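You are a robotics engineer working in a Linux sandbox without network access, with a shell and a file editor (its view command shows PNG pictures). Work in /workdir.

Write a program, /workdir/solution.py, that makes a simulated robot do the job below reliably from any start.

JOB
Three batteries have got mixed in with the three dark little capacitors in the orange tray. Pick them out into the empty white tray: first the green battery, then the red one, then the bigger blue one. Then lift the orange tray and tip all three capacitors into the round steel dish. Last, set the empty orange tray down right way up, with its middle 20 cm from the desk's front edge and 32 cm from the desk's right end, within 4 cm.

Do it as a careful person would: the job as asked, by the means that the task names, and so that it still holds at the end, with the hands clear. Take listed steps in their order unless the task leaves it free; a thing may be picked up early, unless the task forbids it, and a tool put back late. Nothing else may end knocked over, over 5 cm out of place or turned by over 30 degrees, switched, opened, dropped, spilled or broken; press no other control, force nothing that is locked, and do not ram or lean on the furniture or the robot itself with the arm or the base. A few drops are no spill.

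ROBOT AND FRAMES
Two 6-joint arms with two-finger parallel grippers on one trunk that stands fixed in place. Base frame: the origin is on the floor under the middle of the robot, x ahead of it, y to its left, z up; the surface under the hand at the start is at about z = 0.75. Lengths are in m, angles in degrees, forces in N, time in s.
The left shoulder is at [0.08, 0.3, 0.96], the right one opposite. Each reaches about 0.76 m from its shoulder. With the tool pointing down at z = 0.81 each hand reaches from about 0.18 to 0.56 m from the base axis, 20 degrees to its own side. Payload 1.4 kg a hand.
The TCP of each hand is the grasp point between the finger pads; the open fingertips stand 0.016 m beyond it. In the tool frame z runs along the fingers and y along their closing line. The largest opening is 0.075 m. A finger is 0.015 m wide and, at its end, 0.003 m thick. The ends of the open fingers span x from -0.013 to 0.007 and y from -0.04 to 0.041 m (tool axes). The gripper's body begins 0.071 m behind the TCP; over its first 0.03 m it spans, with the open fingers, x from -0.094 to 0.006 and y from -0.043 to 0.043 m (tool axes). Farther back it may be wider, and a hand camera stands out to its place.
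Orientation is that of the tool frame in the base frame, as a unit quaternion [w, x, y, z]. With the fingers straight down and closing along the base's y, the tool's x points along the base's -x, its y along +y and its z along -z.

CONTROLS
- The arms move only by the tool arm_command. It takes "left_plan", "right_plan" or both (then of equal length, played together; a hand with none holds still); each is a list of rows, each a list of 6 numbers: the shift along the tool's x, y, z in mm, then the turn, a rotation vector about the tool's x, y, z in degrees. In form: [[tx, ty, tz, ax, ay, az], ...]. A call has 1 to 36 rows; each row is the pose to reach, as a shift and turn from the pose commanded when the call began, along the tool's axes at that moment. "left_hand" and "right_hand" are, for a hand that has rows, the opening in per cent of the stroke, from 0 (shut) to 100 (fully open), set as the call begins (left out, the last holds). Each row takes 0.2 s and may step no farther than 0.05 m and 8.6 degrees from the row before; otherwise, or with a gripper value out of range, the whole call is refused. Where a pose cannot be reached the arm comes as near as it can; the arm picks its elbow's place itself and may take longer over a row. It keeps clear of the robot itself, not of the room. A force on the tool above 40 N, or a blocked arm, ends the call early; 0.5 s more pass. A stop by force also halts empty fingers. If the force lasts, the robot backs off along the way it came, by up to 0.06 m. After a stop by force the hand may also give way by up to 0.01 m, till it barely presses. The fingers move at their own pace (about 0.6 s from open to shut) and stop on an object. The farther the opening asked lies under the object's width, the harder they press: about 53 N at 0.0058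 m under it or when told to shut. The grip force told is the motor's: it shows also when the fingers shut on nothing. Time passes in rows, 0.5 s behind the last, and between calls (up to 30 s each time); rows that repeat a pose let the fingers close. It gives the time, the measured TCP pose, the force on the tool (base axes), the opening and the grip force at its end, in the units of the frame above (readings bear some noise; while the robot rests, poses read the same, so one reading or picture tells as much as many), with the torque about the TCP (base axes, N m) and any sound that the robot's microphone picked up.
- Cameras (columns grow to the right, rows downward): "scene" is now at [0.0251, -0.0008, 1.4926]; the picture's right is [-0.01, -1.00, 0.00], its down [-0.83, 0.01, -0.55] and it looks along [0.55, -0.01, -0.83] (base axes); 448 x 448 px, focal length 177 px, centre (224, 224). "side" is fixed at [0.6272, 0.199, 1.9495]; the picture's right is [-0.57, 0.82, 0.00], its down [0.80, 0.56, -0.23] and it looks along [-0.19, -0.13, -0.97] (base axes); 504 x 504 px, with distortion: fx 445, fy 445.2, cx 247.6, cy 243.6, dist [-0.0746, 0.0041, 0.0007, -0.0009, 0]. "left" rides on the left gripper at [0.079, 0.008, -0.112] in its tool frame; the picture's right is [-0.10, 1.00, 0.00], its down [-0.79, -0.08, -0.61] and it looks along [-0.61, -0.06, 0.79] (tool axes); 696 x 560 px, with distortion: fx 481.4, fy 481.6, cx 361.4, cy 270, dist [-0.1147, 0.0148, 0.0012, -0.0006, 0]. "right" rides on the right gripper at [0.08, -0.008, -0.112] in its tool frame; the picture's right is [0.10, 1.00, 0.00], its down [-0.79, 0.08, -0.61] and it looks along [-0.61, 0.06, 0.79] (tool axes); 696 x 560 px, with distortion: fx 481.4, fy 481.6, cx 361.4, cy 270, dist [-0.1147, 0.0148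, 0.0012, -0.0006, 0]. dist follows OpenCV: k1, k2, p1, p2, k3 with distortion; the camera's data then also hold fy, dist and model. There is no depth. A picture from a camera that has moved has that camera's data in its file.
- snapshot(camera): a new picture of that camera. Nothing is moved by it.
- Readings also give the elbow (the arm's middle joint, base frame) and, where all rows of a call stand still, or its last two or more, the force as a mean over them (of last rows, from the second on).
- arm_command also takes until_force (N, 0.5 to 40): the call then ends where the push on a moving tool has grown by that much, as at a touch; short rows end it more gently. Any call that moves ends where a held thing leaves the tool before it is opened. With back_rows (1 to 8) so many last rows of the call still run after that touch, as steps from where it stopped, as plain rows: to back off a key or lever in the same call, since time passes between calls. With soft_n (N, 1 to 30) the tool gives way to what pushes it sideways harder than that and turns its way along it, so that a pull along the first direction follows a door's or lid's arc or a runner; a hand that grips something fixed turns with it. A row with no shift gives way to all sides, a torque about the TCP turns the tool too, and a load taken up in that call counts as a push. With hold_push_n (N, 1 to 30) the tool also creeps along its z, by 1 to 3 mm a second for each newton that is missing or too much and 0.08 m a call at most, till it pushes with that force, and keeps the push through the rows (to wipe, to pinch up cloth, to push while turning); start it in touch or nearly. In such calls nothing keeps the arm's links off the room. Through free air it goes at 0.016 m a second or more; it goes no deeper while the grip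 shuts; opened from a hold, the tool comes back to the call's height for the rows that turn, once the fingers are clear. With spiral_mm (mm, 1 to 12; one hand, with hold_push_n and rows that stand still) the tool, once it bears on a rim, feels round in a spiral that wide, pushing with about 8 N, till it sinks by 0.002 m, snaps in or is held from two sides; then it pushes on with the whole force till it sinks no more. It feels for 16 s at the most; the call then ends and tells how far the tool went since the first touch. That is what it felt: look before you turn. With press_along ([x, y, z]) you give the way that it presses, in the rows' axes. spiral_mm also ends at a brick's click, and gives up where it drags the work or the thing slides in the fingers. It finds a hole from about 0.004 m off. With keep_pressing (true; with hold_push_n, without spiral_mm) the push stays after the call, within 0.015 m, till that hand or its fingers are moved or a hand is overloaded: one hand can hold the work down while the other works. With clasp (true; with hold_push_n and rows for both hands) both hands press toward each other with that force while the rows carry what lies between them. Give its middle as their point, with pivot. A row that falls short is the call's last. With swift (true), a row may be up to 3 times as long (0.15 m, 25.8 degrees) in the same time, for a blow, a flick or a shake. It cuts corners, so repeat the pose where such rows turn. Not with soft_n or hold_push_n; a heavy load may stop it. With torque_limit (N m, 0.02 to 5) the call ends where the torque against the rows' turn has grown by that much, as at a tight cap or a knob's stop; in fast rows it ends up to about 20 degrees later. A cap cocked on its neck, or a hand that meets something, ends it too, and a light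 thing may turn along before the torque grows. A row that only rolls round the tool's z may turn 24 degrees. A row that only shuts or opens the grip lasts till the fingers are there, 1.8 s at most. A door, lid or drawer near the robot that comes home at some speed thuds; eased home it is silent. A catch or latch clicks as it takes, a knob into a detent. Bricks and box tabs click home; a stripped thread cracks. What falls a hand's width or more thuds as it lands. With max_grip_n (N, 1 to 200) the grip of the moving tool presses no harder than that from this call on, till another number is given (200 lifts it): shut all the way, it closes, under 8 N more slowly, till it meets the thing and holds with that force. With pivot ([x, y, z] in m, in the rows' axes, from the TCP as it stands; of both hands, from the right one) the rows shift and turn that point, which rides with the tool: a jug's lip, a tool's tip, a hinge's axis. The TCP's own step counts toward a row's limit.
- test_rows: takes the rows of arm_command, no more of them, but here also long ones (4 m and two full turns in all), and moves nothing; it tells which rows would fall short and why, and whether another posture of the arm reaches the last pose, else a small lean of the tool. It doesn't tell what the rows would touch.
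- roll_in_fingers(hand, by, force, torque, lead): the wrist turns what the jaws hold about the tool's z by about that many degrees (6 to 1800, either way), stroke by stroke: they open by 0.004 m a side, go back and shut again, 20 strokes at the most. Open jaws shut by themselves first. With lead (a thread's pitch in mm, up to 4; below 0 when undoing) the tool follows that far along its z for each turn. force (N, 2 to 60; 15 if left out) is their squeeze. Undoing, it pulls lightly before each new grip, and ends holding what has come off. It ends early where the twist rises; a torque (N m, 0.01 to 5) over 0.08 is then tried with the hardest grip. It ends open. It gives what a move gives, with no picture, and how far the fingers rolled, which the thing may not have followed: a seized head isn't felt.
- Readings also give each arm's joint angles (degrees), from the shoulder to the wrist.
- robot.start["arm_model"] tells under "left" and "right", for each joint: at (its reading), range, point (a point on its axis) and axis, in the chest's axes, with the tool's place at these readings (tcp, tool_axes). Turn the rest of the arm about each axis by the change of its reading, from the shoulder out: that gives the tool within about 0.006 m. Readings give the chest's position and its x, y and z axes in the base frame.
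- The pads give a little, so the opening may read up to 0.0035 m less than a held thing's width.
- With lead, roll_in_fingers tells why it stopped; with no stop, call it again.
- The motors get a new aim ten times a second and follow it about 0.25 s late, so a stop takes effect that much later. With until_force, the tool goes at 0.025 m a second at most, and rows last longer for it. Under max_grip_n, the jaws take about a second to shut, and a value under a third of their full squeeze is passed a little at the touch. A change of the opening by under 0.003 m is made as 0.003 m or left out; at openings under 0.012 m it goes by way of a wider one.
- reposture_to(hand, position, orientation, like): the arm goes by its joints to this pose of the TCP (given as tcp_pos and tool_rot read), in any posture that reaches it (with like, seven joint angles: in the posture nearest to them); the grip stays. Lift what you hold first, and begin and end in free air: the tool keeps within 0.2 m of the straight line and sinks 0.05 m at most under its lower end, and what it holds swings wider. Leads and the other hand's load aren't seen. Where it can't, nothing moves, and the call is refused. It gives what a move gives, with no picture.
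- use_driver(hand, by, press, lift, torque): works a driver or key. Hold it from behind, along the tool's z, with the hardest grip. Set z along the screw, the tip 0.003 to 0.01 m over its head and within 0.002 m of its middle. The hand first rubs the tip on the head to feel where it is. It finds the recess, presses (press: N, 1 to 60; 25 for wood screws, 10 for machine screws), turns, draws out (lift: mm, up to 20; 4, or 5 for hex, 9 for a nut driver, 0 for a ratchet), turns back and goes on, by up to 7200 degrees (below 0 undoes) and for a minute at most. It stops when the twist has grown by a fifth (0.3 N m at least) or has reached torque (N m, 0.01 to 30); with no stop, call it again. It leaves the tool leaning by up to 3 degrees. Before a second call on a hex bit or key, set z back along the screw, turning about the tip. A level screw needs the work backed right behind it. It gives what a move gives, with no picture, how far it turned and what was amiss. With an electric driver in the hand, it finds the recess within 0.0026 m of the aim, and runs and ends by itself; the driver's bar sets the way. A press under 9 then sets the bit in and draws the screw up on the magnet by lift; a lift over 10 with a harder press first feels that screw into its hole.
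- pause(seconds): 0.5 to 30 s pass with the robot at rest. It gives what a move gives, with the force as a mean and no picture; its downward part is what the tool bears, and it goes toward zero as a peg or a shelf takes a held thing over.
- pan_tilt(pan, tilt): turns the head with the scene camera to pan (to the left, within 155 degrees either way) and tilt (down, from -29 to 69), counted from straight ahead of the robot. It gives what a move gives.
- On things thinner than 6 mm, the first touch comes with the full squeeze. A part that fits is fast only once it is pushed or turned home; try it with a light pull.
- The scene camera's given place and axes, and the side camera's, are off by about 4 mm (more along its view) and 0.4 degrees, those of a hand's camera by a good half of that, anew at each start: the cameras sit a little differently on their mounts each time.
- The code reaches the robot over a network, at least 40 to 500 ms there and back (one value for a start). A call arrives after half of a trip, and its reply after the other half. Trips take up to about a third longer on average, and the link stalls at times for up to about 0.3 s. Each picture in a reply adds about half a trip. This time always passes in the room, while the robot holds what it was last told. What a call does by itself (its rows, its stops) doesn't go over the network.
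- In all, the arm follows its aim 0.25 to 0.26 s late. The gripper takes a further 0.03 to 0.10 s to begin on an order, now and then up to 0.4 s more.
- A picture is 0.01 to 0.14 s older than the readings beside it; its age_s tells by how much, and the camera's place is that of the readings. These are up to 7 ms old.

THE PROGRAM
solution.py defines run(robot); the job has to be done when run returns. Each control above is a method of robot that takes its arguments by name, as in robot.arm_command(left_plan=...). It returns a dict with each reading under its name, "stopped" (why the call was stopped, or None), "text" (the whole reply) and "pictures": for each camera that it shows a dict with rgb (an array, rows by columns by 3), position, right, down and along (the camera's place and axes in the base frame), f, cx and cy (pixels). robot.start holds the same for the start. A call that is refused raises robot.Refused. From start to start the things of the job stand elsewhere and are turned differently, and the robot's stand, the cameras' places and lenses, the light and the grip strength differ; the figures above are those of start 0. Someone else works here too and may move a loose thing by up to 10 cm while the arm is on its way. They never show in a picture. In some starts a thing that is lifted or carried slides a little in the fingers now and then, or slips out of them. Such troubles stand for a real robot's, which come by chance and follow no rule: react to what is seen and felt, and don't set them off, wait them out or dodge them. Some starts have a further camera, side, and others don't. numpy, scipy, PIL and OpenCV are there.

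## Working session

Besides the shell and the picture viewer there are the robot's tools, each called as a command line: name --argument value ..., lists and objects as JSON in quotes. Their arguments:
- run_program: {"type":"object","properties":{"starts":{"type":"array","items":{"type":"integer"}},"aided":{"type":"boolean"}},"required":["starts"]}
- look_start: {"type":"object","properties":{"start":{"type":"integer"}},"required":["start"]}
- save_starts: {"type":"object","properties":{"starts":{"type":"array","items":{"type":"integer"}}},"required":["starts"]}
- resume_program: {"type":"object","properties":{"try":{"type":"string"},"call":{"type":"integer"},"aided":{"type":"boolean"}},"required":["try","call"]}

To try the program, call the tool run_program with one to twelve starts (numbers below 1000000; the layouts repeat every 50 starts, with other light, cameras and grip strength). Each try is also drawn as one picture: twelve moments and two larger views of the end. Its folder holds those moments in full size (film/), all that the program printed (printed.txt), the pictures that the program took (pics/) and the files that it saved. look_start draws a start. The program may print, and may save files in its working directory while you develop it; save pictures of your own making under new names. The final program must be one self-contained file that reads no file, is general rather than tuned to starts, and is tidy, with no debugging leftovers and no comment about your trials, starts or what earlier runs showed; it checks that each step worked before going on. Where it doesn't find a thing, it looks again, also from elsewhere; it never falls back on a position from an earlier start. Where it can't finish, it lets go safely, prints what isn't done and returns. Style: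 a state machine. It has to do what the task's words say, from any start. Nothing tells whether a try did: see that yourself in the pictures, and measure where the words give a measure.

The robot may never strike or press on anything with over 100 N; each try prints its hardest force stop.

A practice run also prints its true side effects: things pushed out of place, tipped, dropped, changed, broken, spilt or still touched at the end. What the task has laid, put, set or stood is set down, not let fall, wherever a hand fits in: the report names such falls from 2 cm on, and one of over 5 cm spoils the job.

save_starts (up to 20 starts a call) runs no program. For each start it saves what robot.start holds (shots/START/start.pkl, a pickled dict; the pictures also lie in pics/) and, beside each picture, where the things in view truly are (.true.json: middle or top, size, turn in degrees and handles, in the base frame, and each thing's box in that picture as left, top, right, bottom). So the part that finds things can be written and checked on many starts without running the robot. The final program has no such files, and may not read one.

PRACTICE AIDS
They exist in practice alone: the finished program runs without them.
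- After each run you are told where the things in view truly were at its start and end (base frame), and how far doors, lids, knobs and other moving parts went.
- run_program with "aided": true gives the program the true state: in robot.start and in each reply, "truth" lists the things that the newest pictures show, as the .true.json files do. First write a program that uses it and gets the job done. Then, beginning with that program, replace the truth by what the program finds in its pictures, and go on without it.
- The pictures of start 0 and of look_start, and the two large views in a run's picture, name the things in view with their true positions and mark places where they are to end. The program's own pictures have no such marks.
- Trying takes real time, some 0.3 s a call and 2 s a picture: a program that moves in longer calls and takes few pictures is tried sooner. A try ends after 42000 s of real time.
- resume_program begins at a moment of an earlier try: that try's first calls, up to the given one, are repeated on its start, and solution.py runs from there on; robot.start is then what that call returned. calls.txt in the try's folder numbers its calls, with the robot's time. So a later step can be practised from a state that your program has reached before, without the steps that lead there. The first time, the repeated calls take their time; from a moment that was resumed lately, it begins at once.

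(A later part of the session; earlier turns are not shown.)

```bash
cd /workdir && cat src/p7*
```

```text
# ---------------------------------------------------------------- the job

class Job:
    """The state machine. Each state does one step, checks it and returns the next state, or raises Trouble."""
    HEAD_POSES = ((-20, 60), (20, 60), (0, 48), (0, 57))
    MOST_POURS, MOST_SEARCHES = 4, 10

    def __init__(self, robot):
        self.robot = robot
        self.left, self.right = Arm(robot, "left"), Arm(robot, "right")
        self.arm = self.left
        self.room = None
        self.specks = []                   # small things that the head camera saw on the desk
        self.lying = {}                    # where each part was last seen
        self.contents = np.empty((0, 3))   # points on what was last seen in the orange tray
        self.waiting = set(BATTERIES)      # the parts that are not known to be in their tray
        self.part = None                   # the one of them whose turn it is
        self.load = None                   # what the hand holds,
        self.hold = None                   # the tool's pose in the frame of that,
        self.taken_at = None               # and the tool's pose when it was taken
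        self.pours = self.searches = 0
        self.just_poured = self.emptied = self.leftovers = self.desk_searched = self.put_away = False
        self.may_lean = False              # whether the orange tray may rest on something, as after a fall

    # ------------------------------------------------------------ looking

    def head_view(self):
        return View(self.robot.snapshot(camera="scene")["pictures"]["scene"])

    def sight(self, view, vessel):
        """Notes where a hand's picture shows a vessel. Tells whether it shows that surely."""
        arm, places = self.arm, self.room.places
        sighting = find_vessel(view, vessel, places[vessel], arm.errors)
        if vessel is ORANGE and self.may_lean:
            sighting = find_leaning_tray(view, places[ORANGE], arm.errors) or sighting
        dbg_sight(self, vessel, sighting)  #D
        if sighting is None:
            return False
        half_turn = abs(wrap(yaw_of(sighting.level) - yaw_of(places[vessel]))) > 90
        places[vessel] = sighting.level @ pose(rotation=turn((0, 0, 180 * half_turn)))
        if sighting.doubt > 0.005:
            return False
        if sighting.score > 0.85:
            arm.errors = sighting.errors
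        if vessel is ORANGE and self.load is None:
            self.contents = tray_contents(view, sighting)
        return True

    def inspect(self, vessel, yaw=None, lean=15):
        """Looks at a vessel with the hand's camera, again from elsewhere till it is seen well."""
        for distance, slope in ((1.0, lean), (1.5, lean), (1.0, lean), (1.3, 15 - lean)):
            view = self.arm.look_at(self.room, self.room.places[vessel][:3, 3], yaw, slope, distance,
                                    None if self.load else Arm.STROKE)
            if self.sight(view, vessel):
                return view
        self.may_lean |= vessel is ORANGE
        raise Trouble(f"the {vessel.name} is not found")

    def note_parts(self, view):
        """Notes where a hand's picture shows parts, and which of them are in their tray. Gives those it shows."""
        seen = []
        for part in {*BATTERIES, self.part} - {self.load}:
            frame = find_part(view, part, self.arm.drift, self.room, astray=part is self.part)
            if frame is not None:
                seen.append(part)
                self.lying[part] = frame
                at_home = self.room.holder_of(frame[:3, 3]) is part.home
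                self.waiting = self.waiting - {part} if at_home else self.waiting | {part}
        dbg_parts(self, seen)  #D
        return seen

    def views_of(self, places, **options):
        """Hand pictures of those places of the desk that the hand can get near."""
        for place in places:
            try:
                yield self.arm.look_at(self.room, place, **options)
            except Trouble as trouble:
                print("A place on the desk is passed over:", trouble)

    def views_for_battery(self):
        """Pictures of all the places where the battery may lie, the likeliest first."""
        yield self.inspect(ORANGE)
        if self.part in self.lying and self.room.holder_of(self.lying[self.part][:3, 3]) is None:
            yield from self.views_of([self.lying[self.part][:3, 3]])
        yield from self.views_of(self.specks)
        yield self.inspect(WHITE)
        for yaw in (-70, 50):
            yield from self.views_of([frame[:3, 3] for frame in self.room.places.values()],
                                     yaw=yaw, lean=-10, distance=1.4)

    def views_from_either_side(self, places):
        for place in places:
            self.use(self.arm_near(place))
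            yield from self.views_of([place])

    def views_for_capacitor(self):
        """Pictures of where one was last seen, of the desk round the dish, and of the specks that are on it now."""
        if CAPACITOR in self.lying:
            yield from self.views_from_either_side([self.lying.pop(CAPACITOR)[:3, 3]])
        if self.just_poured:
            for view in self.views_of([self.room.places[DISH][:3, 3]], lean=-20, distance=1.3):
                self.sight(view, DISH)
                yield view
            self.just_poured = False
        self.survey()
        yield from self.views_from_either_side(self.specks)

    def obstacles(self):
        """Points that the fingers and the part whose turn it is have to keep off."""
        contents = self.contents
        if self.load is None:
            along, across, _ = abs(apply(inv(self.lying[self.part]), contents)).T
            contents = contents[(along > self.part.length / 2 + 0.01) | (across > self.part.diameter / 2 + 0.004)]
        others = [apply(frame, part.outline) for part, frame in self.lying.items() if part is not self.part]
        return np.vstack([self.room.walls(), contents, *others])

    # ------------------------------------------------------------ moving

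    def arm_near(self, place):
        return self.left if place[1] > -0.05 else self.right

    def use(self, arm):
        if arm is not self.arm:
            self.arm.park(self.room)
        self.arm = arm

    def hover(self, plan, look, height, **options):
        """Goes over a planned tool pose, looks and plans again until the pose stays as it is. Gives that pose."""
        target = plan()
        for _ in range(4):
            self.arm.travel(self.room, shifted(target, z=height), **options)
            seen = look(self.arm.look())
            before, target = target, plan()
            if seen and same_pose(before, target, 0.016, 20):
                return target
        raise Trouble("the place for the hand does not stay put")

    def let_go(self, target):
        """Sets the load down with the tool at a pose below it, opens and rises."""
        self.arm.touch_down(target)
        self.load = None
        self.arm.set_fingers(self.arm.opening + RELEASE)
        self.arm.rise(0.05)

    def holds(self, thing):
        return Arm.SHUT < self.arm.opening < 0.005 if thing is ORANGE else thing.fits(self.arm.opening)

    def check_held_tray(self):
        """Measures how the tray sits in the fingers now."""
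        hold = find_held_tray(self.arm.look(), self.hold)
        if hold is None:
            raise Trouble("the orange tray is not seen in the hand")
        self.hold = hold

    @property
    def purpose(self):
        if self.part is CAPACITOR:
            spilt = self.lying[CAPACITOR]
            return Purpose(SHIFTING.grips, partial(plan_fetch, self.arm_near(spilt[:3, 3]).linkage, spilt), 0.7)
        return PUTTING_AWAY if self.emptied else SHIFTING if self.may_lean else POURING

    # ------------------------------------------------------------ states

    def survey(self):
        """With the arms out of the way, the head finds the desk, the trays and the dish."""
        dbg("SURVEY")  #D
        for arm in (self.left, self.right):
            arm.park(self.room)
        for head_pose in (None, *self.HEAD_POSES):
            if head_pose:
                self.robot.pan_tilt(pan=head_pose[0], tilt=head_pose[1])
            view = self.head_view()
            if self.room is None and (desk := find_desk(view)) is not None:
                self.room = Room(view, desk)
            if self.room and self.room.update(view):
                break
        if self.room is None or len(self.room.places) < 3:
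            self.room = self.room if self.taken_at is not None else None
            raise Trouble("the desk, the trays and the dish are not all found")
        self.specks = self.room.specks(view)[:6]
        dbg("room", self.room.goal[:2, 3] * 1e3, [p[:2, 3] * 1e3 for p in self.room.places.values()], "specks", np.array(self.specks) * 1e3)  #D
        return self.choose_step

    def choose_step(self):
        self.part = next((part for part in BATTERIES if part in self.waiting), None)
        if self.part:
            return self.locate_battery
        if self.may_lean:
            return self.check_leaning
        if self.pours and not self.desk_searched and self.searches < self.MOST_SEARCHES:
            return self.search_desk
        return self.check_goal if self.put_away and self.emptied else self.take_tray

    def locate_battery(self):
        dbg("LOCATE", self.part.name)  #D
        self.use(self.left)
        for view in self.views_for_battery():
            if self.part in self.note_parts(view):
                return self.pick_part if self.part in self.waiting else self.choose_step
        raise Trouble(f"the {self.part.name} is not found")

    def pick_part(self):
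        arm, room, part = self.arm, self.room, self.part
        dbg("PICK", part.name)  #D

        def pinch():
            return plan_pinch(part, self.lying[part], self.obstacles())

        def plan():
            tools, leans, over_home = pinch_choices(arm.linkage, room, part, self.lying[part], pinch()[0])
            return arm.easiest(room, tools, abs(leans - 20) / 60 + 0.6 * np.clip(1 - over_home, 0, 3))

        def look(view):
            holder = room.holder_of(self.lying[part][:3, 3])
            for vessel in (holder,) if holder else (ORANGE, WHITE):
                self.sight(view, vessel)
            if part not in self.note_parts(view):
                raise Trouble(f"the {part.name} is no longer there")
            return True

        grip = self.hover(plan, look, 0.03, wanted=0.02, opening=0.04)
        _, opening, spare = pinch()
        dbg("   pinch", np.array(pinch()[0]) * 1e3, round(opening * 1e3, 1), round(spare * 1e3, 1))  #D
        height = arm.touch_down(grip, np.clip(spare / 2, 0.0008, 0.004), opening)
        if height < 0.005 and room.holder_of(grip[:3, 3]):
            arm.come_free()
        arm.set_fingers(0)
        if not self.holds(part):
            raise Trouble(f"the fingers missed the {part.name}")
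        frame = self.lying.pop(part)
        frame = frame @ pose(rotation=turn((0, 0, 180 * (frame[:3, 1] @ grip[:3, 1] < 0))))
        self.load, self.hold, self.taken_at = part, inv(frame) @ grip, grip
        self.hold[1, 3] = 0.0
        arm.rise(0.048)
        if part in BATTERIES and not shows_in_hand(arm.look(), part, self.hold):
            self.let_go(grip)
            raise Trouble(f"the {part.name} is not seen in the hand")
        return self.place_part

    def place_part(self):
        arm, room, part = self.arm, self.room, self.part
        dbg("PLACE", part.name)  #D

        def plan():
            return arm.easiest(room, *slot_choices(room, part, self.hold, self.obstacles()))

        def look(view):
            seen = self.sight(view, part.home)
            self.note_parts(view if seen else self.inspect(part.home))
            return seen

        self.let_go(self.hover(plan, look, 0.042, wanted=0.022))
        if part is CAPACITOR:
            self.waiting.remove(part)
            self.emptied = False
            self.sight(arm.look(), ORANGE)
        elif part not in self.note_parts(arm.look()):
            self.note_parts(self.inspect(WHITE))
        return self.choose_step

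    def choose_grip(self, arms):
        """An arm and its grip for what is to be done with the tray; failing that, for shifting the tray."""
        for purpose in (self.purpose, SHIFTING):
            best = (0.0, None, None)
            for arm in arms:
                worth, grip = purpose.best_grip(arm.linkage, self.room, self.contents)
                dbg("   grip", arm.side, round(worth, 2), grip is not None and (grip[:3, 3] * 1e3, grip[:3, 2] * 10))  #D
                if worth > best[0]:
                    best = (worth, arm, grip)
                if worth > 0.3:
                    break
            if best[1]:
                return best[1:]
        raise Trouble("no hand can take the orange tray")

    def take_tray(self):
        room = self.room
        dbg("TAKE TRAY")  #D
        self.use(self.choose_grip((self.right, self.left) if self.emptied else (self.left, self.right))[0])
        arm = self.arm
        pouring = self.purpose is POURING
        if pouring:
            self.inspect(DISH)
        self.inspect(ORANGE)
        grip, place = self.choose_grip([arm])[1], room.places[ORANGE]

        def look(view):
            seen = self.sight(view, ORANGE)
            if not seen:
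                self.inspect(ORANGE)
            if not same_pose(place, room.places[ORANGE], 0.04 if self.may_lean else 0.015, 10):
                raise Trouble("the orange tray has been moved")
            return seen

        target = self.hover(lambda: room.places[ORANGE] @ grip, look, 0.035, opening=0.026)
        if arm.touch_down(target) > 0.008:
            raise Trouble("the fingers do not get over the wall of the orange tray")
        arm.come_free()
        arm.set_fingers(0)
        if not self.holds(ORANGE):
            raise Trouble("the fingers missed the wall of the orange tray")
        self.load, self.hold, self.taken_at = ORANGE, grip, target
        self.put_away = self.may_lean = False
        del room.places[ORANGE]
        arm.rise(0.05)
        self.check_held_tray()
        return self.pour if pouring else self.set_tray_down

    def pour(self):
        arm, room = self.arm, self.room
        dbg("POUR")  #D
        view = self.head_view()
        room.note(view, DISH, room.places[DISH])
        bare = room.desk_in_dish(view)
        if bare > 0.2:
            raise Trouble("the steel dish is not where it was")
        worth, tools = plan_pour(arm.linkage, room, self.hold)
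        dbg("   pour", round(worth, 2), len(tools))  #D
        if not tools:
            return self.set_tray_down
        arm.travel(room, tools[0], tray_load(self.hold), step=0.015, sweep=4)
        if room.desk_in_dish(self.head_view()) > bare + 0.05:
            arm.travel(room, arm.linkage.raised(self.taken_at, 0.1), tray_load(self.hold), step=0.015, sweep=4)
            return self.pour
        self.pours, self.just_poured = self.pours + 1, True
        arm.move(*tools[1:], step=0.01, sweep=2)
        arm.move(*[tools[-3], tools[-1]] * 2)
        dbg_pour(self)  #D
        arm.move(*[arm.linkage.raised(tool, 0.015) for tool in tools[::-1]])
        self.emptied = True
        return self.set_tray_down

    def set_tray_down(self):
        """Sets the tray down where it is wanted next if the hand gets there, or else on the way."""
        arm, room, purpose = self.arm, self.room, self.purpose
        dbg("SET DOWN")  #D
        worth, spot = (-1.0, None) if purpose is POURING else purpose.plan(arm.linkage, room, self.hold)
        at_goal = purpose is PUTTING_AWAY and worth > -0.5
        if worth <= -0.5:
            spot = purpose.stopover(arm.linkage, (self.left.linkage, self.right.linkage), room, self.hold)
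        dbg("   spot", at_goal, spot[:2, 3] * 1e3, round(yaw_of(spot)))  #D
        arm.travel(room, shifted(spot @ self.hold, z=0.035), tray_load(self.hold), step=0.02, sweep=6)
        self.check_held_tray()
        self.let_go(spot @ self.hold)
        room.places[ORANGE], self.put_away = spot, at_goal
        self.desk_searched = False  # the tray may have hidden something where it stood before
        return self.check_tray

    def check_tray(self):
        """Looks down into the tray for capacitors."""
        dbg("CHECK TRAY")  #D
        self.inspect(ORANGE, bearing(self.arm.aim[:3, 1]) - 90, -20)
        area = len(np.unique((self.contents[:, :2] * 1000).round(), axis=0))
        dbg("   contents", area)  #D
        self.leftovers = area > 15
        if self.leftovers and self.pours < self.MOST_POURS:
            self.emptied = False
        return self.choose_step

    def check_leaning(self):
        """Sees how the tray stands. If it leans on something, it is first moved to a free spot."""
        dbg("CHECK FALLEN")  #D
        self.inspect(ORANGE)
        self.may_lean = not is_level(self.room.places[ORANGE])
        return self.take_tray if self.may_lean else self.choose_step

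    def search_desk(self):
        """Looks for capacitors that have missed the dish; they go back into the tray, to be tipped again."""
        dbg("SEARCH")  #D
        self.part, self.searches = CAPACITOR, self.searches + 1
        for view in self.views_for_capacitor():
            if CAPACITOR in self.note_parts(view):
                return self.reach_for_capacitor
        self.desk_searched = True
        return self.choose_step

    def reach_for_capacitor(self):
        """The arm on its side takes the spilt capacitor; if that arm cannot reach the tray, the tray is fetched."""
        frame = self.lying[CAPACITOR]
        arm = self.arm_near(frame[:3, 3])
        tools, _, over_home = pinch_choices(arm.linkage, self.room, CAPACITOR, frame, (0, 0, 0))
        to_pick = ease(arm.linkage, self.room, tools)
        dbg("REACH", arm.side, to_pick.max().round(2), over_home.max().round(2))  #D
        if np.minimum(to_pick, over_home).max() > 0.2:
            self.use(arm)
            return self.pick_part
        self.desk_searched = to_pick.max() < 0.2
        return self.choose_step if self.desk_searched else self.take_tray

    def check_goal(self):
        self.survey()
        miss = (self.room.from_head[ORANGE] - self.room.goal)[:2, 3]
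        print("off goal", miss * 1e3)  #D
        self.put_away = norm(miss) < 0.032
        return None if self.put_away else self.choose_step

    def recover(self):
        """Goes on with what is still in the hand, or else clears the hand and looks round afresh."""
        dbg("RECOVER")  #D
        if self.load and self.holds(self.load):
            return self.set_tray_down if self.load is ORANGE else self.place_part
        self.may_lean |= self.load is ORANGE
        self.load = None
        self.arm.set_fingers(self.arm.opening + RELEASE)
        self.arm.rise(0.05)
        return self.survey

    def give_up(self):
        """Puts back what is in the hand and clears the hand away."""
        if self.load and self.holds(self.load):
            load = tray_load(self.hold) if self.load is ORANGE else TIP_BALLS
            self.arm.travel(self.room, shifted(self.taken_at, z=0.035), load)
            self.let_go(self.taken_at)
        else:
            self.recover()
        self.arm.park(self.room)

    def not_done(self):
        steps = [f"putting the {part.name} in the {part.home.name}" for part in (*BATTERIES, CAPACITOR)
                 if part in self.waiting]
        steps += ["tipping the capacitors into the dish"] * (self.leftovers or not self.emptied)
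        return steps + ["setting the orange tray down at its place"] * (not self.put_away)


MOST_STEPS, MOST_TROUBLES = 120, 12


def run(robot):
    job = Job(robot)
    failures = (Trouble, robot.Refused, ValueError, LookupError, cv2.error)
    state, troubles = job.survey, 0
    for _ in range(MOST_STEPS):
        try:
            state = state()
        except failures as trouble:
            print("Trouble:", trouble)
            dbg("TROUBLE", repr(trouble), "" if isinstance(trouble, Trouble) else __import__("traceback").format_exc())  #D
            state, troubles = job.recover, troubles + 1
        if state is None or troubles == MOST_TROUBLES:
            break
    if state is not None:
        try:
            job.give_up()
        except failures as trouble:
            print("Trouble while giving up:", trouble)
    print("Not done: " + "; ".join(job.not_done()) if job.not_done() else "The job is done.")
```

```bash
cd /workdir && cat src/p1* src/p2*
```

```text
"""Sort three batteries out of the orange tray, tip its capacitors into the steel dish, put the tray away.

The head camera finds the desk and gives rough places. Close up, the known shapes of the trays and of the
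dish are fitted to the hand camera's picture, which also tells how far the hand is off its readings.
The left hand moves the batteries and pours; the right hand takes the tray on to its place.
Lengths are in metres, angles in degrees, poses are 4 x 4 matrices.
"""
import copy
import itertools
from dataclasses import dataclass
from functools import partial

import cv2
import numpy as np
from scipy import ndimage
from scipy.optimize import least_squares
from scipy.spatial import cKDTree
from scipy.spatial.transform import Rotation

DESK_Z = 0.75
WORK_DEPTH, WORK_WIDTH = 0.31, 0.60  # loose things are looked for so far from the desk's edge and to either side
GOAL_FROM_FRONT, GOAL_FROM_RIGHT = 0.20, 0.32


class Trouble(Exception):
    """A step cannot be done."""


class Bump(Trouble):
    """An arm has met something on its way."""


# ---------------------------------------------------------------- geometry

inv = np.linalg.inv
norm = np.linalg.norm


def turn(vector):
    """The rotation matrix of a rotation vector in degrees."""
    return cv2.Rodrigues(np.radians(np.asarray(vector, float)))[0]


def turn_vector(matrix):
    return Rotation.from_matrix(matrix[:3, :3]).as_rotvec(degrees=True)


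def pose(position=(0, 0, 0), rotation=None):
    result = np.eye(4)
    result[:3, 3] = position
    if rotation is not None:
        result[:3, :3] = rotation
    return result


def on_desk(x, y, yaw):
    return pose((x, y, DESK_Z), turn((0, 0, yaw)))


def hand_pose(position, yaw, lean):
    """Fingers down and leaning towards yaw; at yaw 0 they close along y and the camera is behind them."""
    return pose(position, turn((0, 0, yaw)) @ turn((0, 180 - lean, 0)))


def shifted(frame, x=0.0, y=0.0, z=0.0):
    return pose((x, y, z)) @ frame


def apply(frame, points):
    return np.asarray(points) @ frame[:3, :3].T + frame[:3, 3]


def yaw_of(frame):
    return bearing(frame[:3, 0])


def bearing(vector):
    return np.degrees(np.arctan2(vector[1], vector[0]))


def heading(yaw):
    return np.array([np.cos(np.radians(yaw)), np.sin(np.radians(yaw)), 0.0])


def wrap(angle, period=360.0):
    return (angle + period / 2) % period - period / 2


def between(start, end, step, sweep):
    """Poses along the straight way from start to end, no farther apart than step and sweep."""
    shift = end[:3, 3] - start[:3, 3]
    spin = turn_vector(start[:3, :3].T @ end[:3, :3])
    count = max(1, int(np.ceil(max(norm(shift) / step, norm(spin) / sweep))))
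    return [pose(start[:3, 3] + shift * part, start[:3, :3] @ turn(spin * part))
            for part in np.arange(1, count + 1) / count]


def same_pose(one, other, shift, angle):
    miss = inv(one) @ other
    return norm(miss[:3, 3]) < shift and norm(turn_vector(miss)) < angle


def along_sides(corners):
    """Points close together along the sides of a polygon."""
    return np.vstack([np.linspace(start, end, int(norm(end - start) / 0.003) + 1, endpoint=False)
                      for start, end in zip(corners, np.roll(corners, -1, 0))])


def rectangle(half_x, half_y):
    return along_sides(np.array([(1, 1, 0), (-1, 1, 0), (-1, -1, 0), (1, -1, 0)]) * (half_x, half_y, 0))


@dataclass(frozen=True)
class Vessel:
    """A tray or dish: a rounded rectangle with a wall. Its frame lies on the desk under its middle."""
    name: str
    half_x: float
    half_y: float
    height: float
    corner: float
    fading: tuple  # between these heights its outer wall changes from the desk's mirrored colour to its own

    def ring(self, z, inset=0.0):
        angles = np.radians(np.linspace(0, 90, 4 if self.corner < 0.02 else 9))
        points = []
        for quarter, (sx, sy) in enumerate(((1, 1), (-1, 1), (-1, -1), (1, -1))):
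            for angle in angles[:-1 if self.corner == self.half_x else None] + quarter * np.pi / 2:
                points.append((sx * (self.half_x - self.corner) + (self.corner - inset) * np.cos(angle),
                               sy * (self.half_y - self.corner) + (self.corner - inset) * np.sin(angle), z))
        return np.array(points)

    def gap(self, points):
        """How far points of its own frame lie outside its wall, seen from above; negative inside."""
        over = np.abs(np.asarray(points)[..., :2]) - (self.half_x - self.corner, self.half_y - self.corner)
        return norm(np.maximum(over, 0), axis=-1) + np.minimum(over.max(-1), 0) - self.corner


ORANGE = Vessel("orange tray", 0.055, 0.080, 0.020, 0.008, (0.001, 0.002))
WHITE = Vessel("white tray", 0.065, 0.075, 0.016, 0.008, (0.004, 0.014))
DISH = Vessel("steel dish", 0.075, 0.075, 0.042, 0.075, (0.040, 0.041))
TRAY_FLOOR, TRAY_WALL = 0.004, 0.003


@dataclass(frozen=True)
class Part:
    """A small cylinder that lies on its side, and the tray that it is to be put in."""
    name: str
    length: float
    diameter: float
    thinnest: float
    home: Vessel

    @property
    def outline(self):
        return rectangle(self.length / 2 + 0.003, self.diameter / 2)

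    def fits(self, opening):
        """Whether shut fingers that stand so far apart can be holding it, and it alone."""
        return self.thinnest - 0.0037 < opening < self.diameter + 0.0004


GREEN = Part("green battery", 0.044, 0.0105, 0.0105, WHITE)
RED = Part("red battery", 0.044, 0.0105, 0.0105, WHITE)
BLUE = Part("blue battery", 0.050, 0.0145, 0.0145, WHITE)
CAPACITOR = Part("spilt capacitor", 0.022, 0.012, 0.007, ORANGE)
BATTERIES = (GREEN, RED, BLUE)


# ---------------------------------------------------------------- pictures

FINGER_PARTS = (  # convex parts of a finger in the tool frame, y counted outward from its pad
    np.array([(0.006, 0, 0.0145), (0.006, 0.003, 0.0145), (0.007, 0.006, -0.009), (0.007, 0, -0.009),
              (-0.010, 0, 0.0145), (-0.025, 0, -0.009)]),
    np.array([(0.007, 0, -0.008), (0.007, 0.006, -0.008), (0.012, 0.024, -0.058), (0.012, 0.024, -0.072),
              (-0.025, 0, -0.008), (-0.085, 0, -0.071), (-0.020, 0.024, -0.080)]))
GRIPPER_FACE = np.array([(x, y, z) for y in np.linspace(-0.06, 0.06, 7) for x, z in ((-0.015, -0.068), (0.006, -0.1))])


class View:
    """A picture with its camera, and its colours measured against the desk's wood."""

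    def __init__(self, picture, tool=None, opening=0.0, mount=(0, 0, 0)):
        self.rgb = np.asarray(picture["rgb"])
        self.focal = picture["f"]
        self.matrix = np.array([[picture["f"], 0, picture["cx"]],
                                [0, picture.get("fy", picture["f"]), picture["cy"]], [0, 0, 1]], float)
        self.matrix[:2, 2] -= 0.5  # from pixel corners to pixel centres
        self.dist = np.array(picture.get("dist", np.zeros(5)), float)
        axes = np.array([picture["right"], picture["down"], picture["along"]], float).T
        self.camera = pose(picture["position"], Rotation.from_matrix(axes).as_matrix())
        self.tool = tool
        if tool is not None:
            self.camera[:3, 3] += tool[:3, :3] @ mount
        self.free = np.ones(self.rgb.shape[:2], bool) if tool is None else ~self.gripper_mask(opening)

        image = cv2.GaussianBlur(self.rgb.astype(np.float32), (0, 0), 0.4 if tool is None else 1.0)
        logs = np.log(image + 4)
        red, blue = logs[..., 0] - logs[..., 1], logs[..., 2] - logs[..., 1]
        self.glare = image[..., 0] > 247
        wood = (image[..., 1] > 70) & ~self.glare & self.free & (abs(red - 0.1) < 0.18) & (abs(blue + 0.31) < 0.13)
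        if tool is None:
            wood &= image[..., 1] > 120
        tones = [np.median(v[wood]) for v in (red, blue, image[..., 1])] if wood.sum() > 300 else (0.11, -0.3, 160)
        self.red, self.blue, self.light = red - tones[0], blue - tones[1], image[..., 1] / tones[2]
        self.wood = self.free & (self.light > 0.17) & (abs(self.red) < 0.2) & (abs(self.blue + 0.03) < 0.2)

    def gripper_mask(self, opening):
        parts = [(part + (0, opening / 2, 0)) * (1, side, 1) for part in FINGER_PARTS for side in (1, -1)]
        mask = np.zeros(self.rgb.shape[:2], np.uint8)
        for part in parts + [GRIPPER_FACE]:
            cv2.fillConvexPoly(mask, cv2.convexHull(self.project(apply(self.tool, part)).astype(np.int32)), 1)
        return grown(mask, 10)

    def project(self, points):
        local = apply(inv(self.camera), points)
        flat = local[..., :2] / np.maximum(local[..., 2:], 1e-3)
        square = np.minimum((flat ** 2).sum(-1, keepdims=True), 1.5)
        flat = flat * (1 + self.dist[0] * square + self.dist[1] * square ** 2)
        return np.clip(flat * self.matrix.diagonal()[:2] + self.matrix[:2, 2], -2e4, 2e4)

    def rays(self, pixels):
        flat = cv2.undistortPoints(np.asarray(pixels, float).reshape(-1, 1, 2), self.matrix, self.dist)[:, 0]
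        rays = np.c_[flat, np.ones(len(flat))] @ self.camera[:3, :3].T
        return rays / norm(rays, axis=1, keepdims=True)

    def on_plane(self, pixels, frame, z):
        """Where the pixels' rays meet the height z of a frame, in that frame."""
        eye = apply(inv(frame), self.camera[:3, 3])
        rays = self.rays(pixels) @ frame[:3, :3]
        return eye + rays * ((z - eye[2]) / np.minimum(rays[:, 2:], -1e-3))

    def sample(self, image, pixels):
        """The image's values at the pixels; 0 outside the picture."""
        pixels = np.asarray(pixels)
        return ndimage.map_coordinates(image, (pixels[..., 1], pixels[..., 0]), order=0, mode="constant")

    def region(self, points):
        """The mask of the convex hull of points in space."""
        mask = np.zeros(self.free.shape, np.uint8)
        cv2.fillConvexPoly(mask, cv2.convexHull(self.project(points).round().astype(np.int32)), 1)
        return mask > 0

    def colour_of(self, vessel):
        if vessel is ORANGE:
            return self.free & (self.red > 0.22) & (self.blue < 0.25) & (self.light > 0.04)
        grey = self.free & (self.blue < 0.5) & (abs(self.red + 0.1) < 0.17)
        if vessel is WHITE:
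            return grey & (self.blue > 0.13) & (self.light > 0.17) & ~self.glare
        grey &= self.blue > 0.17
        if self.tool is None:
            washed_out_wood = self.glare & (self.rgb[..., 2] < 245) & (self.blue < 0.24)
            grey = (grey & ~washed_out_wood) | (self.free & (self.light < 0.5) & (self.red < 0.1) & (self.blue > 0.06))
        return grey & (self.light > 0.05)


def disc(radius):
    return cv2.getStructuringElement(cv2.MORPH_ELLIPSE, (2 * radius + 1, 2 * radius + 1))


def grown(mask, radius):
    return cv2.dilate(mask.astype(np.uint8), disc(radius)) > 0


def opened(mask, radius):
    return cv2.morphologyEx(mask.astype(np.uint8), cv2.MORPH_OPEN, disc(radius)) > 0


def blobs(mask, least):
    """The masks of the connected parts with at least so many pixels, largest first."""
    count, labels, stats, _ = cv2.connectedComponentsWithStats(mask.astype(np.uint8), connectivity=4)
    order = sorted(range(1, count), key=lambda label: -stats[label, cv2.CC_STAT_AREA])
    return [labels == label for label in order if stats[label, cv2.CC_STAT_AREA] >= least]


def pixels_of(mask, most=2000):
    pixels = np.argwhere(mask)[:, ::-1].astype(float)
    return pixels[::1 + len(pixels) // most]


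def find_mount(view, opening):
    """How clearly the open fingertips show, and how far they show the camera to be off its mount (tool axes)."""
    image = np.log(cv2.GaussianBlur(view.rgb.max(2).astype(np.float32), (0, 0), 0.8) + 10)
    tips, seen, contrasts = [], [], []
    for side in (1, -1):
        finger = apply(view.tool, (FINGER_PARTS[0] + (0, opening / 2, 0)) * (1, side, 1))
        tips.append(finger[:2].mean(0))
        pixel = view.project(tips[-1])
        left, top = (pixel - (60, 45)).astype(int)
        window = np.s_[top:top + 120, left:left + 120]
        shape = view.region(finger)[window].astype(np.float32)
        edges = (cv2.GaussianBlur(shape, (0, 0), 2.0) - shape)[25:95, 25:95]
        match = cv2.matchTemplate(image[window], edges, cv2.TM_CCOEFF) / abs(edges).sum()
        _, contrast, _, shift = cv2.minMaxLoc(match)
        seen.append(pixel + shift - 25)
        contrasts.append(contrast)
    error = least_squares(lambda trial: (view.project(tips - trial) - seen).ravel(), np.zeros(3), x_scale=1e-3).x
    return min(contrasts) * (norm(error) < 0.012), error @ view.tool[:3, :3]


def outline_of(view, blob, background):
    """The points of a convex thing's outline that have the background behind them."""
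    contour = max(cv2.findContours(blob.astype(np.uint8), cv2.RETR_EXTERNAL, cv2.CHAIN_APPROX_NONE)[0], key=len)
    points = contour[:, 0].astype(float)
    along = np.roll(points, -3, 0) - np.roll(points, 3, 0)
    outward = along[:, ::-1] * (-1, 1) / np.maximum(norm(along, axis=1, keepdims=True), 1e-6)
    reach = 2 if view.tool is None else 4
    keep = view.sample(background & ~blob, points + reach * outward) & view.sample(view.free, points + 2 * outward)
    hull = cv2.convexHull(contour)
    keep &= np.array([cv2.pointPolygonTest(hull, tuple(point), True) < 6 for point in points])
    points = (points + 0.5 * outward)[keep]
    return points[::1 + len(points) // 250]


# ---------------------------------------------------------------- finding the trays and the dish

@dataclass
class Sighting:
    """A vessel in one view. drift takes poses on the level desk to what the arm's readings call them."""
    level: np.ndarray
    drift: np.ndarray
    errors: np.ndarray
    score: float
    doubt: float

    @property
    def frame(self):
        return self.drift @ self.level


def drift_about(point, tilt_x, tilt_y, rise):
    rotation = turn((tilt_x, tilt_y, 0))
    return pose(point - rotation @ point + (0, 0, rise), rotation)


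def silhouette_points(vessel, bottom):
    return np.vstack([vessel.ring(bottom), vessel.ring(vessel.height - 0.0008)])


def off_silhouette(points, frame, eye, rays):
    """The angle by which each ray passes outside the silhouette of a convex shape."""
    eye, rays = apply(inv(frame), eye), rays @ frame[:3, :3]
    spokes = points - eye
    flat = spokes[:, :2] / np.maximum(-spokes[:, 2:], 1e-3)
    hull = spokes[cv2.convexHull(flat.astype(np.float32), returnPoints=False)[:, 0]]
    normals = np.cross(hull, np.roll(hull, -1, 0))
    normals /= np.maximum(norm(normals, axis=1, keepdims=True), 1e-12)
    return (rays @ normals.T).max(1)


def softened(misses, softness):
    """Residuals that give little weight to outliers."""
    return np.sign(misses) * softness * np.sqrt(np.log1p((misses / softness) ** 2))


def fit_vessel(view, vessel, blob, last, expected):
    """Fits the vessel's place and the hand's tilt and height errors (expected beforehand) to a blob's outline."""
    outline = outline_of(view, blob, view.wood)
    if len(outline) < 25:
        return None
    rays, eye = view.rays(outline), view.camera[:3, 3]
    widest, narrowest = (silhouette_points(vessel, bottom) for bottom in vessel.fading)
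    by_hand = view.tool is not None
    pivot = view.tool[:3, 3] if by_hand else eye
    spread = np.array((1.5, 1.5, 0.004) if by_hand else (0.01, 0.01, 1e-4))
    flat = view.on_plane(pixels_of(blob), drift_about(pivot, *expected), DESK_Z + vessel.height / 2)[:, :2]
    (x, y), _, yaw = cv2.minAreaRect(flat.astype(np.float32))
    noise = 1.5 if by_hand else 0.9
    weight = min(1.0, np.sqrt(40 / len(rays)))

    def misses(values):
        frame = drift_about(pivot, *values[3:]) @ on_desk(*values[:3])
        outside, inside = (off_silhouette(points, frame, eye, rays) for points in (widest, narrowest))
        return (np.maximum(outside, 0) + np.minimum(inside, 0) + 0.05 * (outside + inside)) * view.focal / noise

    def residuals(values, softness):
        return np.r_[weight * softened(misses(values), softness), (values[3:] - expected) / spread,
                     (values[:3] - (x, y, yaw)) / (0.2, 0.2, 1000)]

    def solve(values, softness):
        return least_squares(residuals, values, args=(softness,), x_scale=(0.01, 0.01, 3, 2, 2, 0.005),
                             method="lm", max_nfev=150, xtol=1e-4, ftol=1e-4)

    def cost(result):
        turned = last is not None and vessel is not DISH and abs(wrap(result.x[2] - yaw_of(last), 180)) > 45
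        return result.cost + 4 * turned

    guesses = [(x, y, yaw + extra) for extra in ((0,) if vessel is DISH else (0, 90))]
    guesses += [] if last is None else [(*last[:2, 3], yaw_of(last))]
    best = min((solve(solve(np.r_[guess, expected], 8.0).x, 1.0) for guess in guesses), key=cost)
    level, drift = on_desk(*best.x[:3]), drift_about(pivot, *best.x[3:])
    shape = view.region(apply(drift @ level, narrowest)) & view.free
    filled = ndimage.binary_fill_holes(blob)
    score = min((abs(misses(best.x)) < 2.5).mean(), (shape & filled).sum() / max(shape.sum(), 1))
    if (abs(best.x[3:] - expected) > (7, 7, 0.02)).any():
        score = 0.0
    variance = inv(best.jac.T @ best.jac + 1e-9 * np.eye(6)).diagonal()
    return Sighting(level, drift, best.x[3:], score, np.sqrt(variance[0] + variance[1]))


def find_vessel(view, vessel, last=None, expected=(0.0, 0.0, 0.0)):
    """The best sighting of the vessel on the desk, if there is one; last is where it was seen before."""
    expected = np.asarray(expected, float)
    mask = opened(view.colour_of(vessel), 1)
    area = 4 * vessel.half_x * vessel.half_y
    found = []
    for blob in blobs(mask, 150 if view.tool is None else 2500):
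        flat = view.on_plane(pixels_of(blob), np.eye(4), DESK_Z + vessel.height)[:, :2]
        if not 0.25 * area < cv2.contourArea(cv2.convexHull(flat.astype(np.float32))) < 3 * area:
            continue
        if abs(flat[:, 1].mean()) > WORK_WIDTH if last is None else norm(flat.mean(0) - last[:2, 3]) > 0.16:
            continue
        dim, bright = np.percentile(view.light[blob], (15, 85))
        if view.tool is None and vessel is not ORANGE and (bright > 1.8 * dim) != (vessel is DISH):
            continue
        sighting = fit_vessel(view, vessel, blob, last, expected)
        if sighting and sighting.score > 0.6 and sighting.doubt < 0.012:
            found.append(sighting)
    return max(found, key=lambda sighting: sighting.score, default=None)


def fit_loose_tray(view, guess, axes, spread):
    """The orange tray's pose, about spread off a guess in some axes, and the share of its outline that fits."""
    masks = blobs(opened(view.colour_of(ORANGE), 1), 10000)
    outline = outline_of(view, masks[0], view.free) if masks else []
    if len(outline) < 25:
        return guess, 0.0
    rays, points = view.rays(outline), silhouette_points(ORANGE, ORANGE.fading[0])

    def tray(values):
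        return axes @ pose(values[:3] * spread[:3], turn(values[3:] * spread[3:])) @ inv(axes) @ guess

    def misses(values):
        return off_silhouette(points, tray(values), view.camera[:3, 3], rays) * view.focal / 1.5

    values = np.zeros(6)
    for softness in (30.0, 6.0, 1.0):
        values = least_squares(lambda trial: np.r_[0.4 * softened(misses(trial), softness), trial], values,
                               method="lm", max_nfev=200, diff_step=1e-4).x
    dbg("   held", (abs(misses(values)) < 3).mean().round(2), values[:3] * spread[:3] * 1e3, values[3:] * spread[3:])  #D
    return tray(values), (abs(misses(values)) < 3).mean()


def find_held_tray(view, hold):
    """The tool's pose in the frame of the orange tray that it pinches, or None; hold is what it was before."""
    between_pads = (0.01, 0.003, 0.006, 2.0, 12.0, 2.0)
    tray, share = fit_loose_tray(view, view.tool @ inv(hold), view.tool, between_pads)
    return inv(tray) @ view.tool if share > 0.55 else None


def is_level(frame):
    return frame[2, 2] > np.cos(np.radians(8)) and frame[2, 3] < DESK_Z + 0.015


def find_leaning_tray(view, last, errors):
    """A sighting of the orange tray if it rests on something, as it may after a fall; else None."""
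    drift = drift_about(view.tool[:3, 3], *errors)
    for tilt in ((0, 0, 0), (15, 0, 0), (-15, 0, 0), (0, 15, 0), (0, -15, 0)):
        guess = drift @ last @ pose(rotation=turn(tilt))
        tray, share = fit_loose_tray(view, guess, guess, (0.03, 0.03, 0.02, 15, 15, 15))
        frame = inv(drift) @ tray
        if share > 0.9 and apply(frame, ORANGE.ring(0))[:, 2].min() > DESK_Z - 0.02:
            return None if is_level(frame) else Sighting(frame, drift, errors, share, 0.0)
    return None
```

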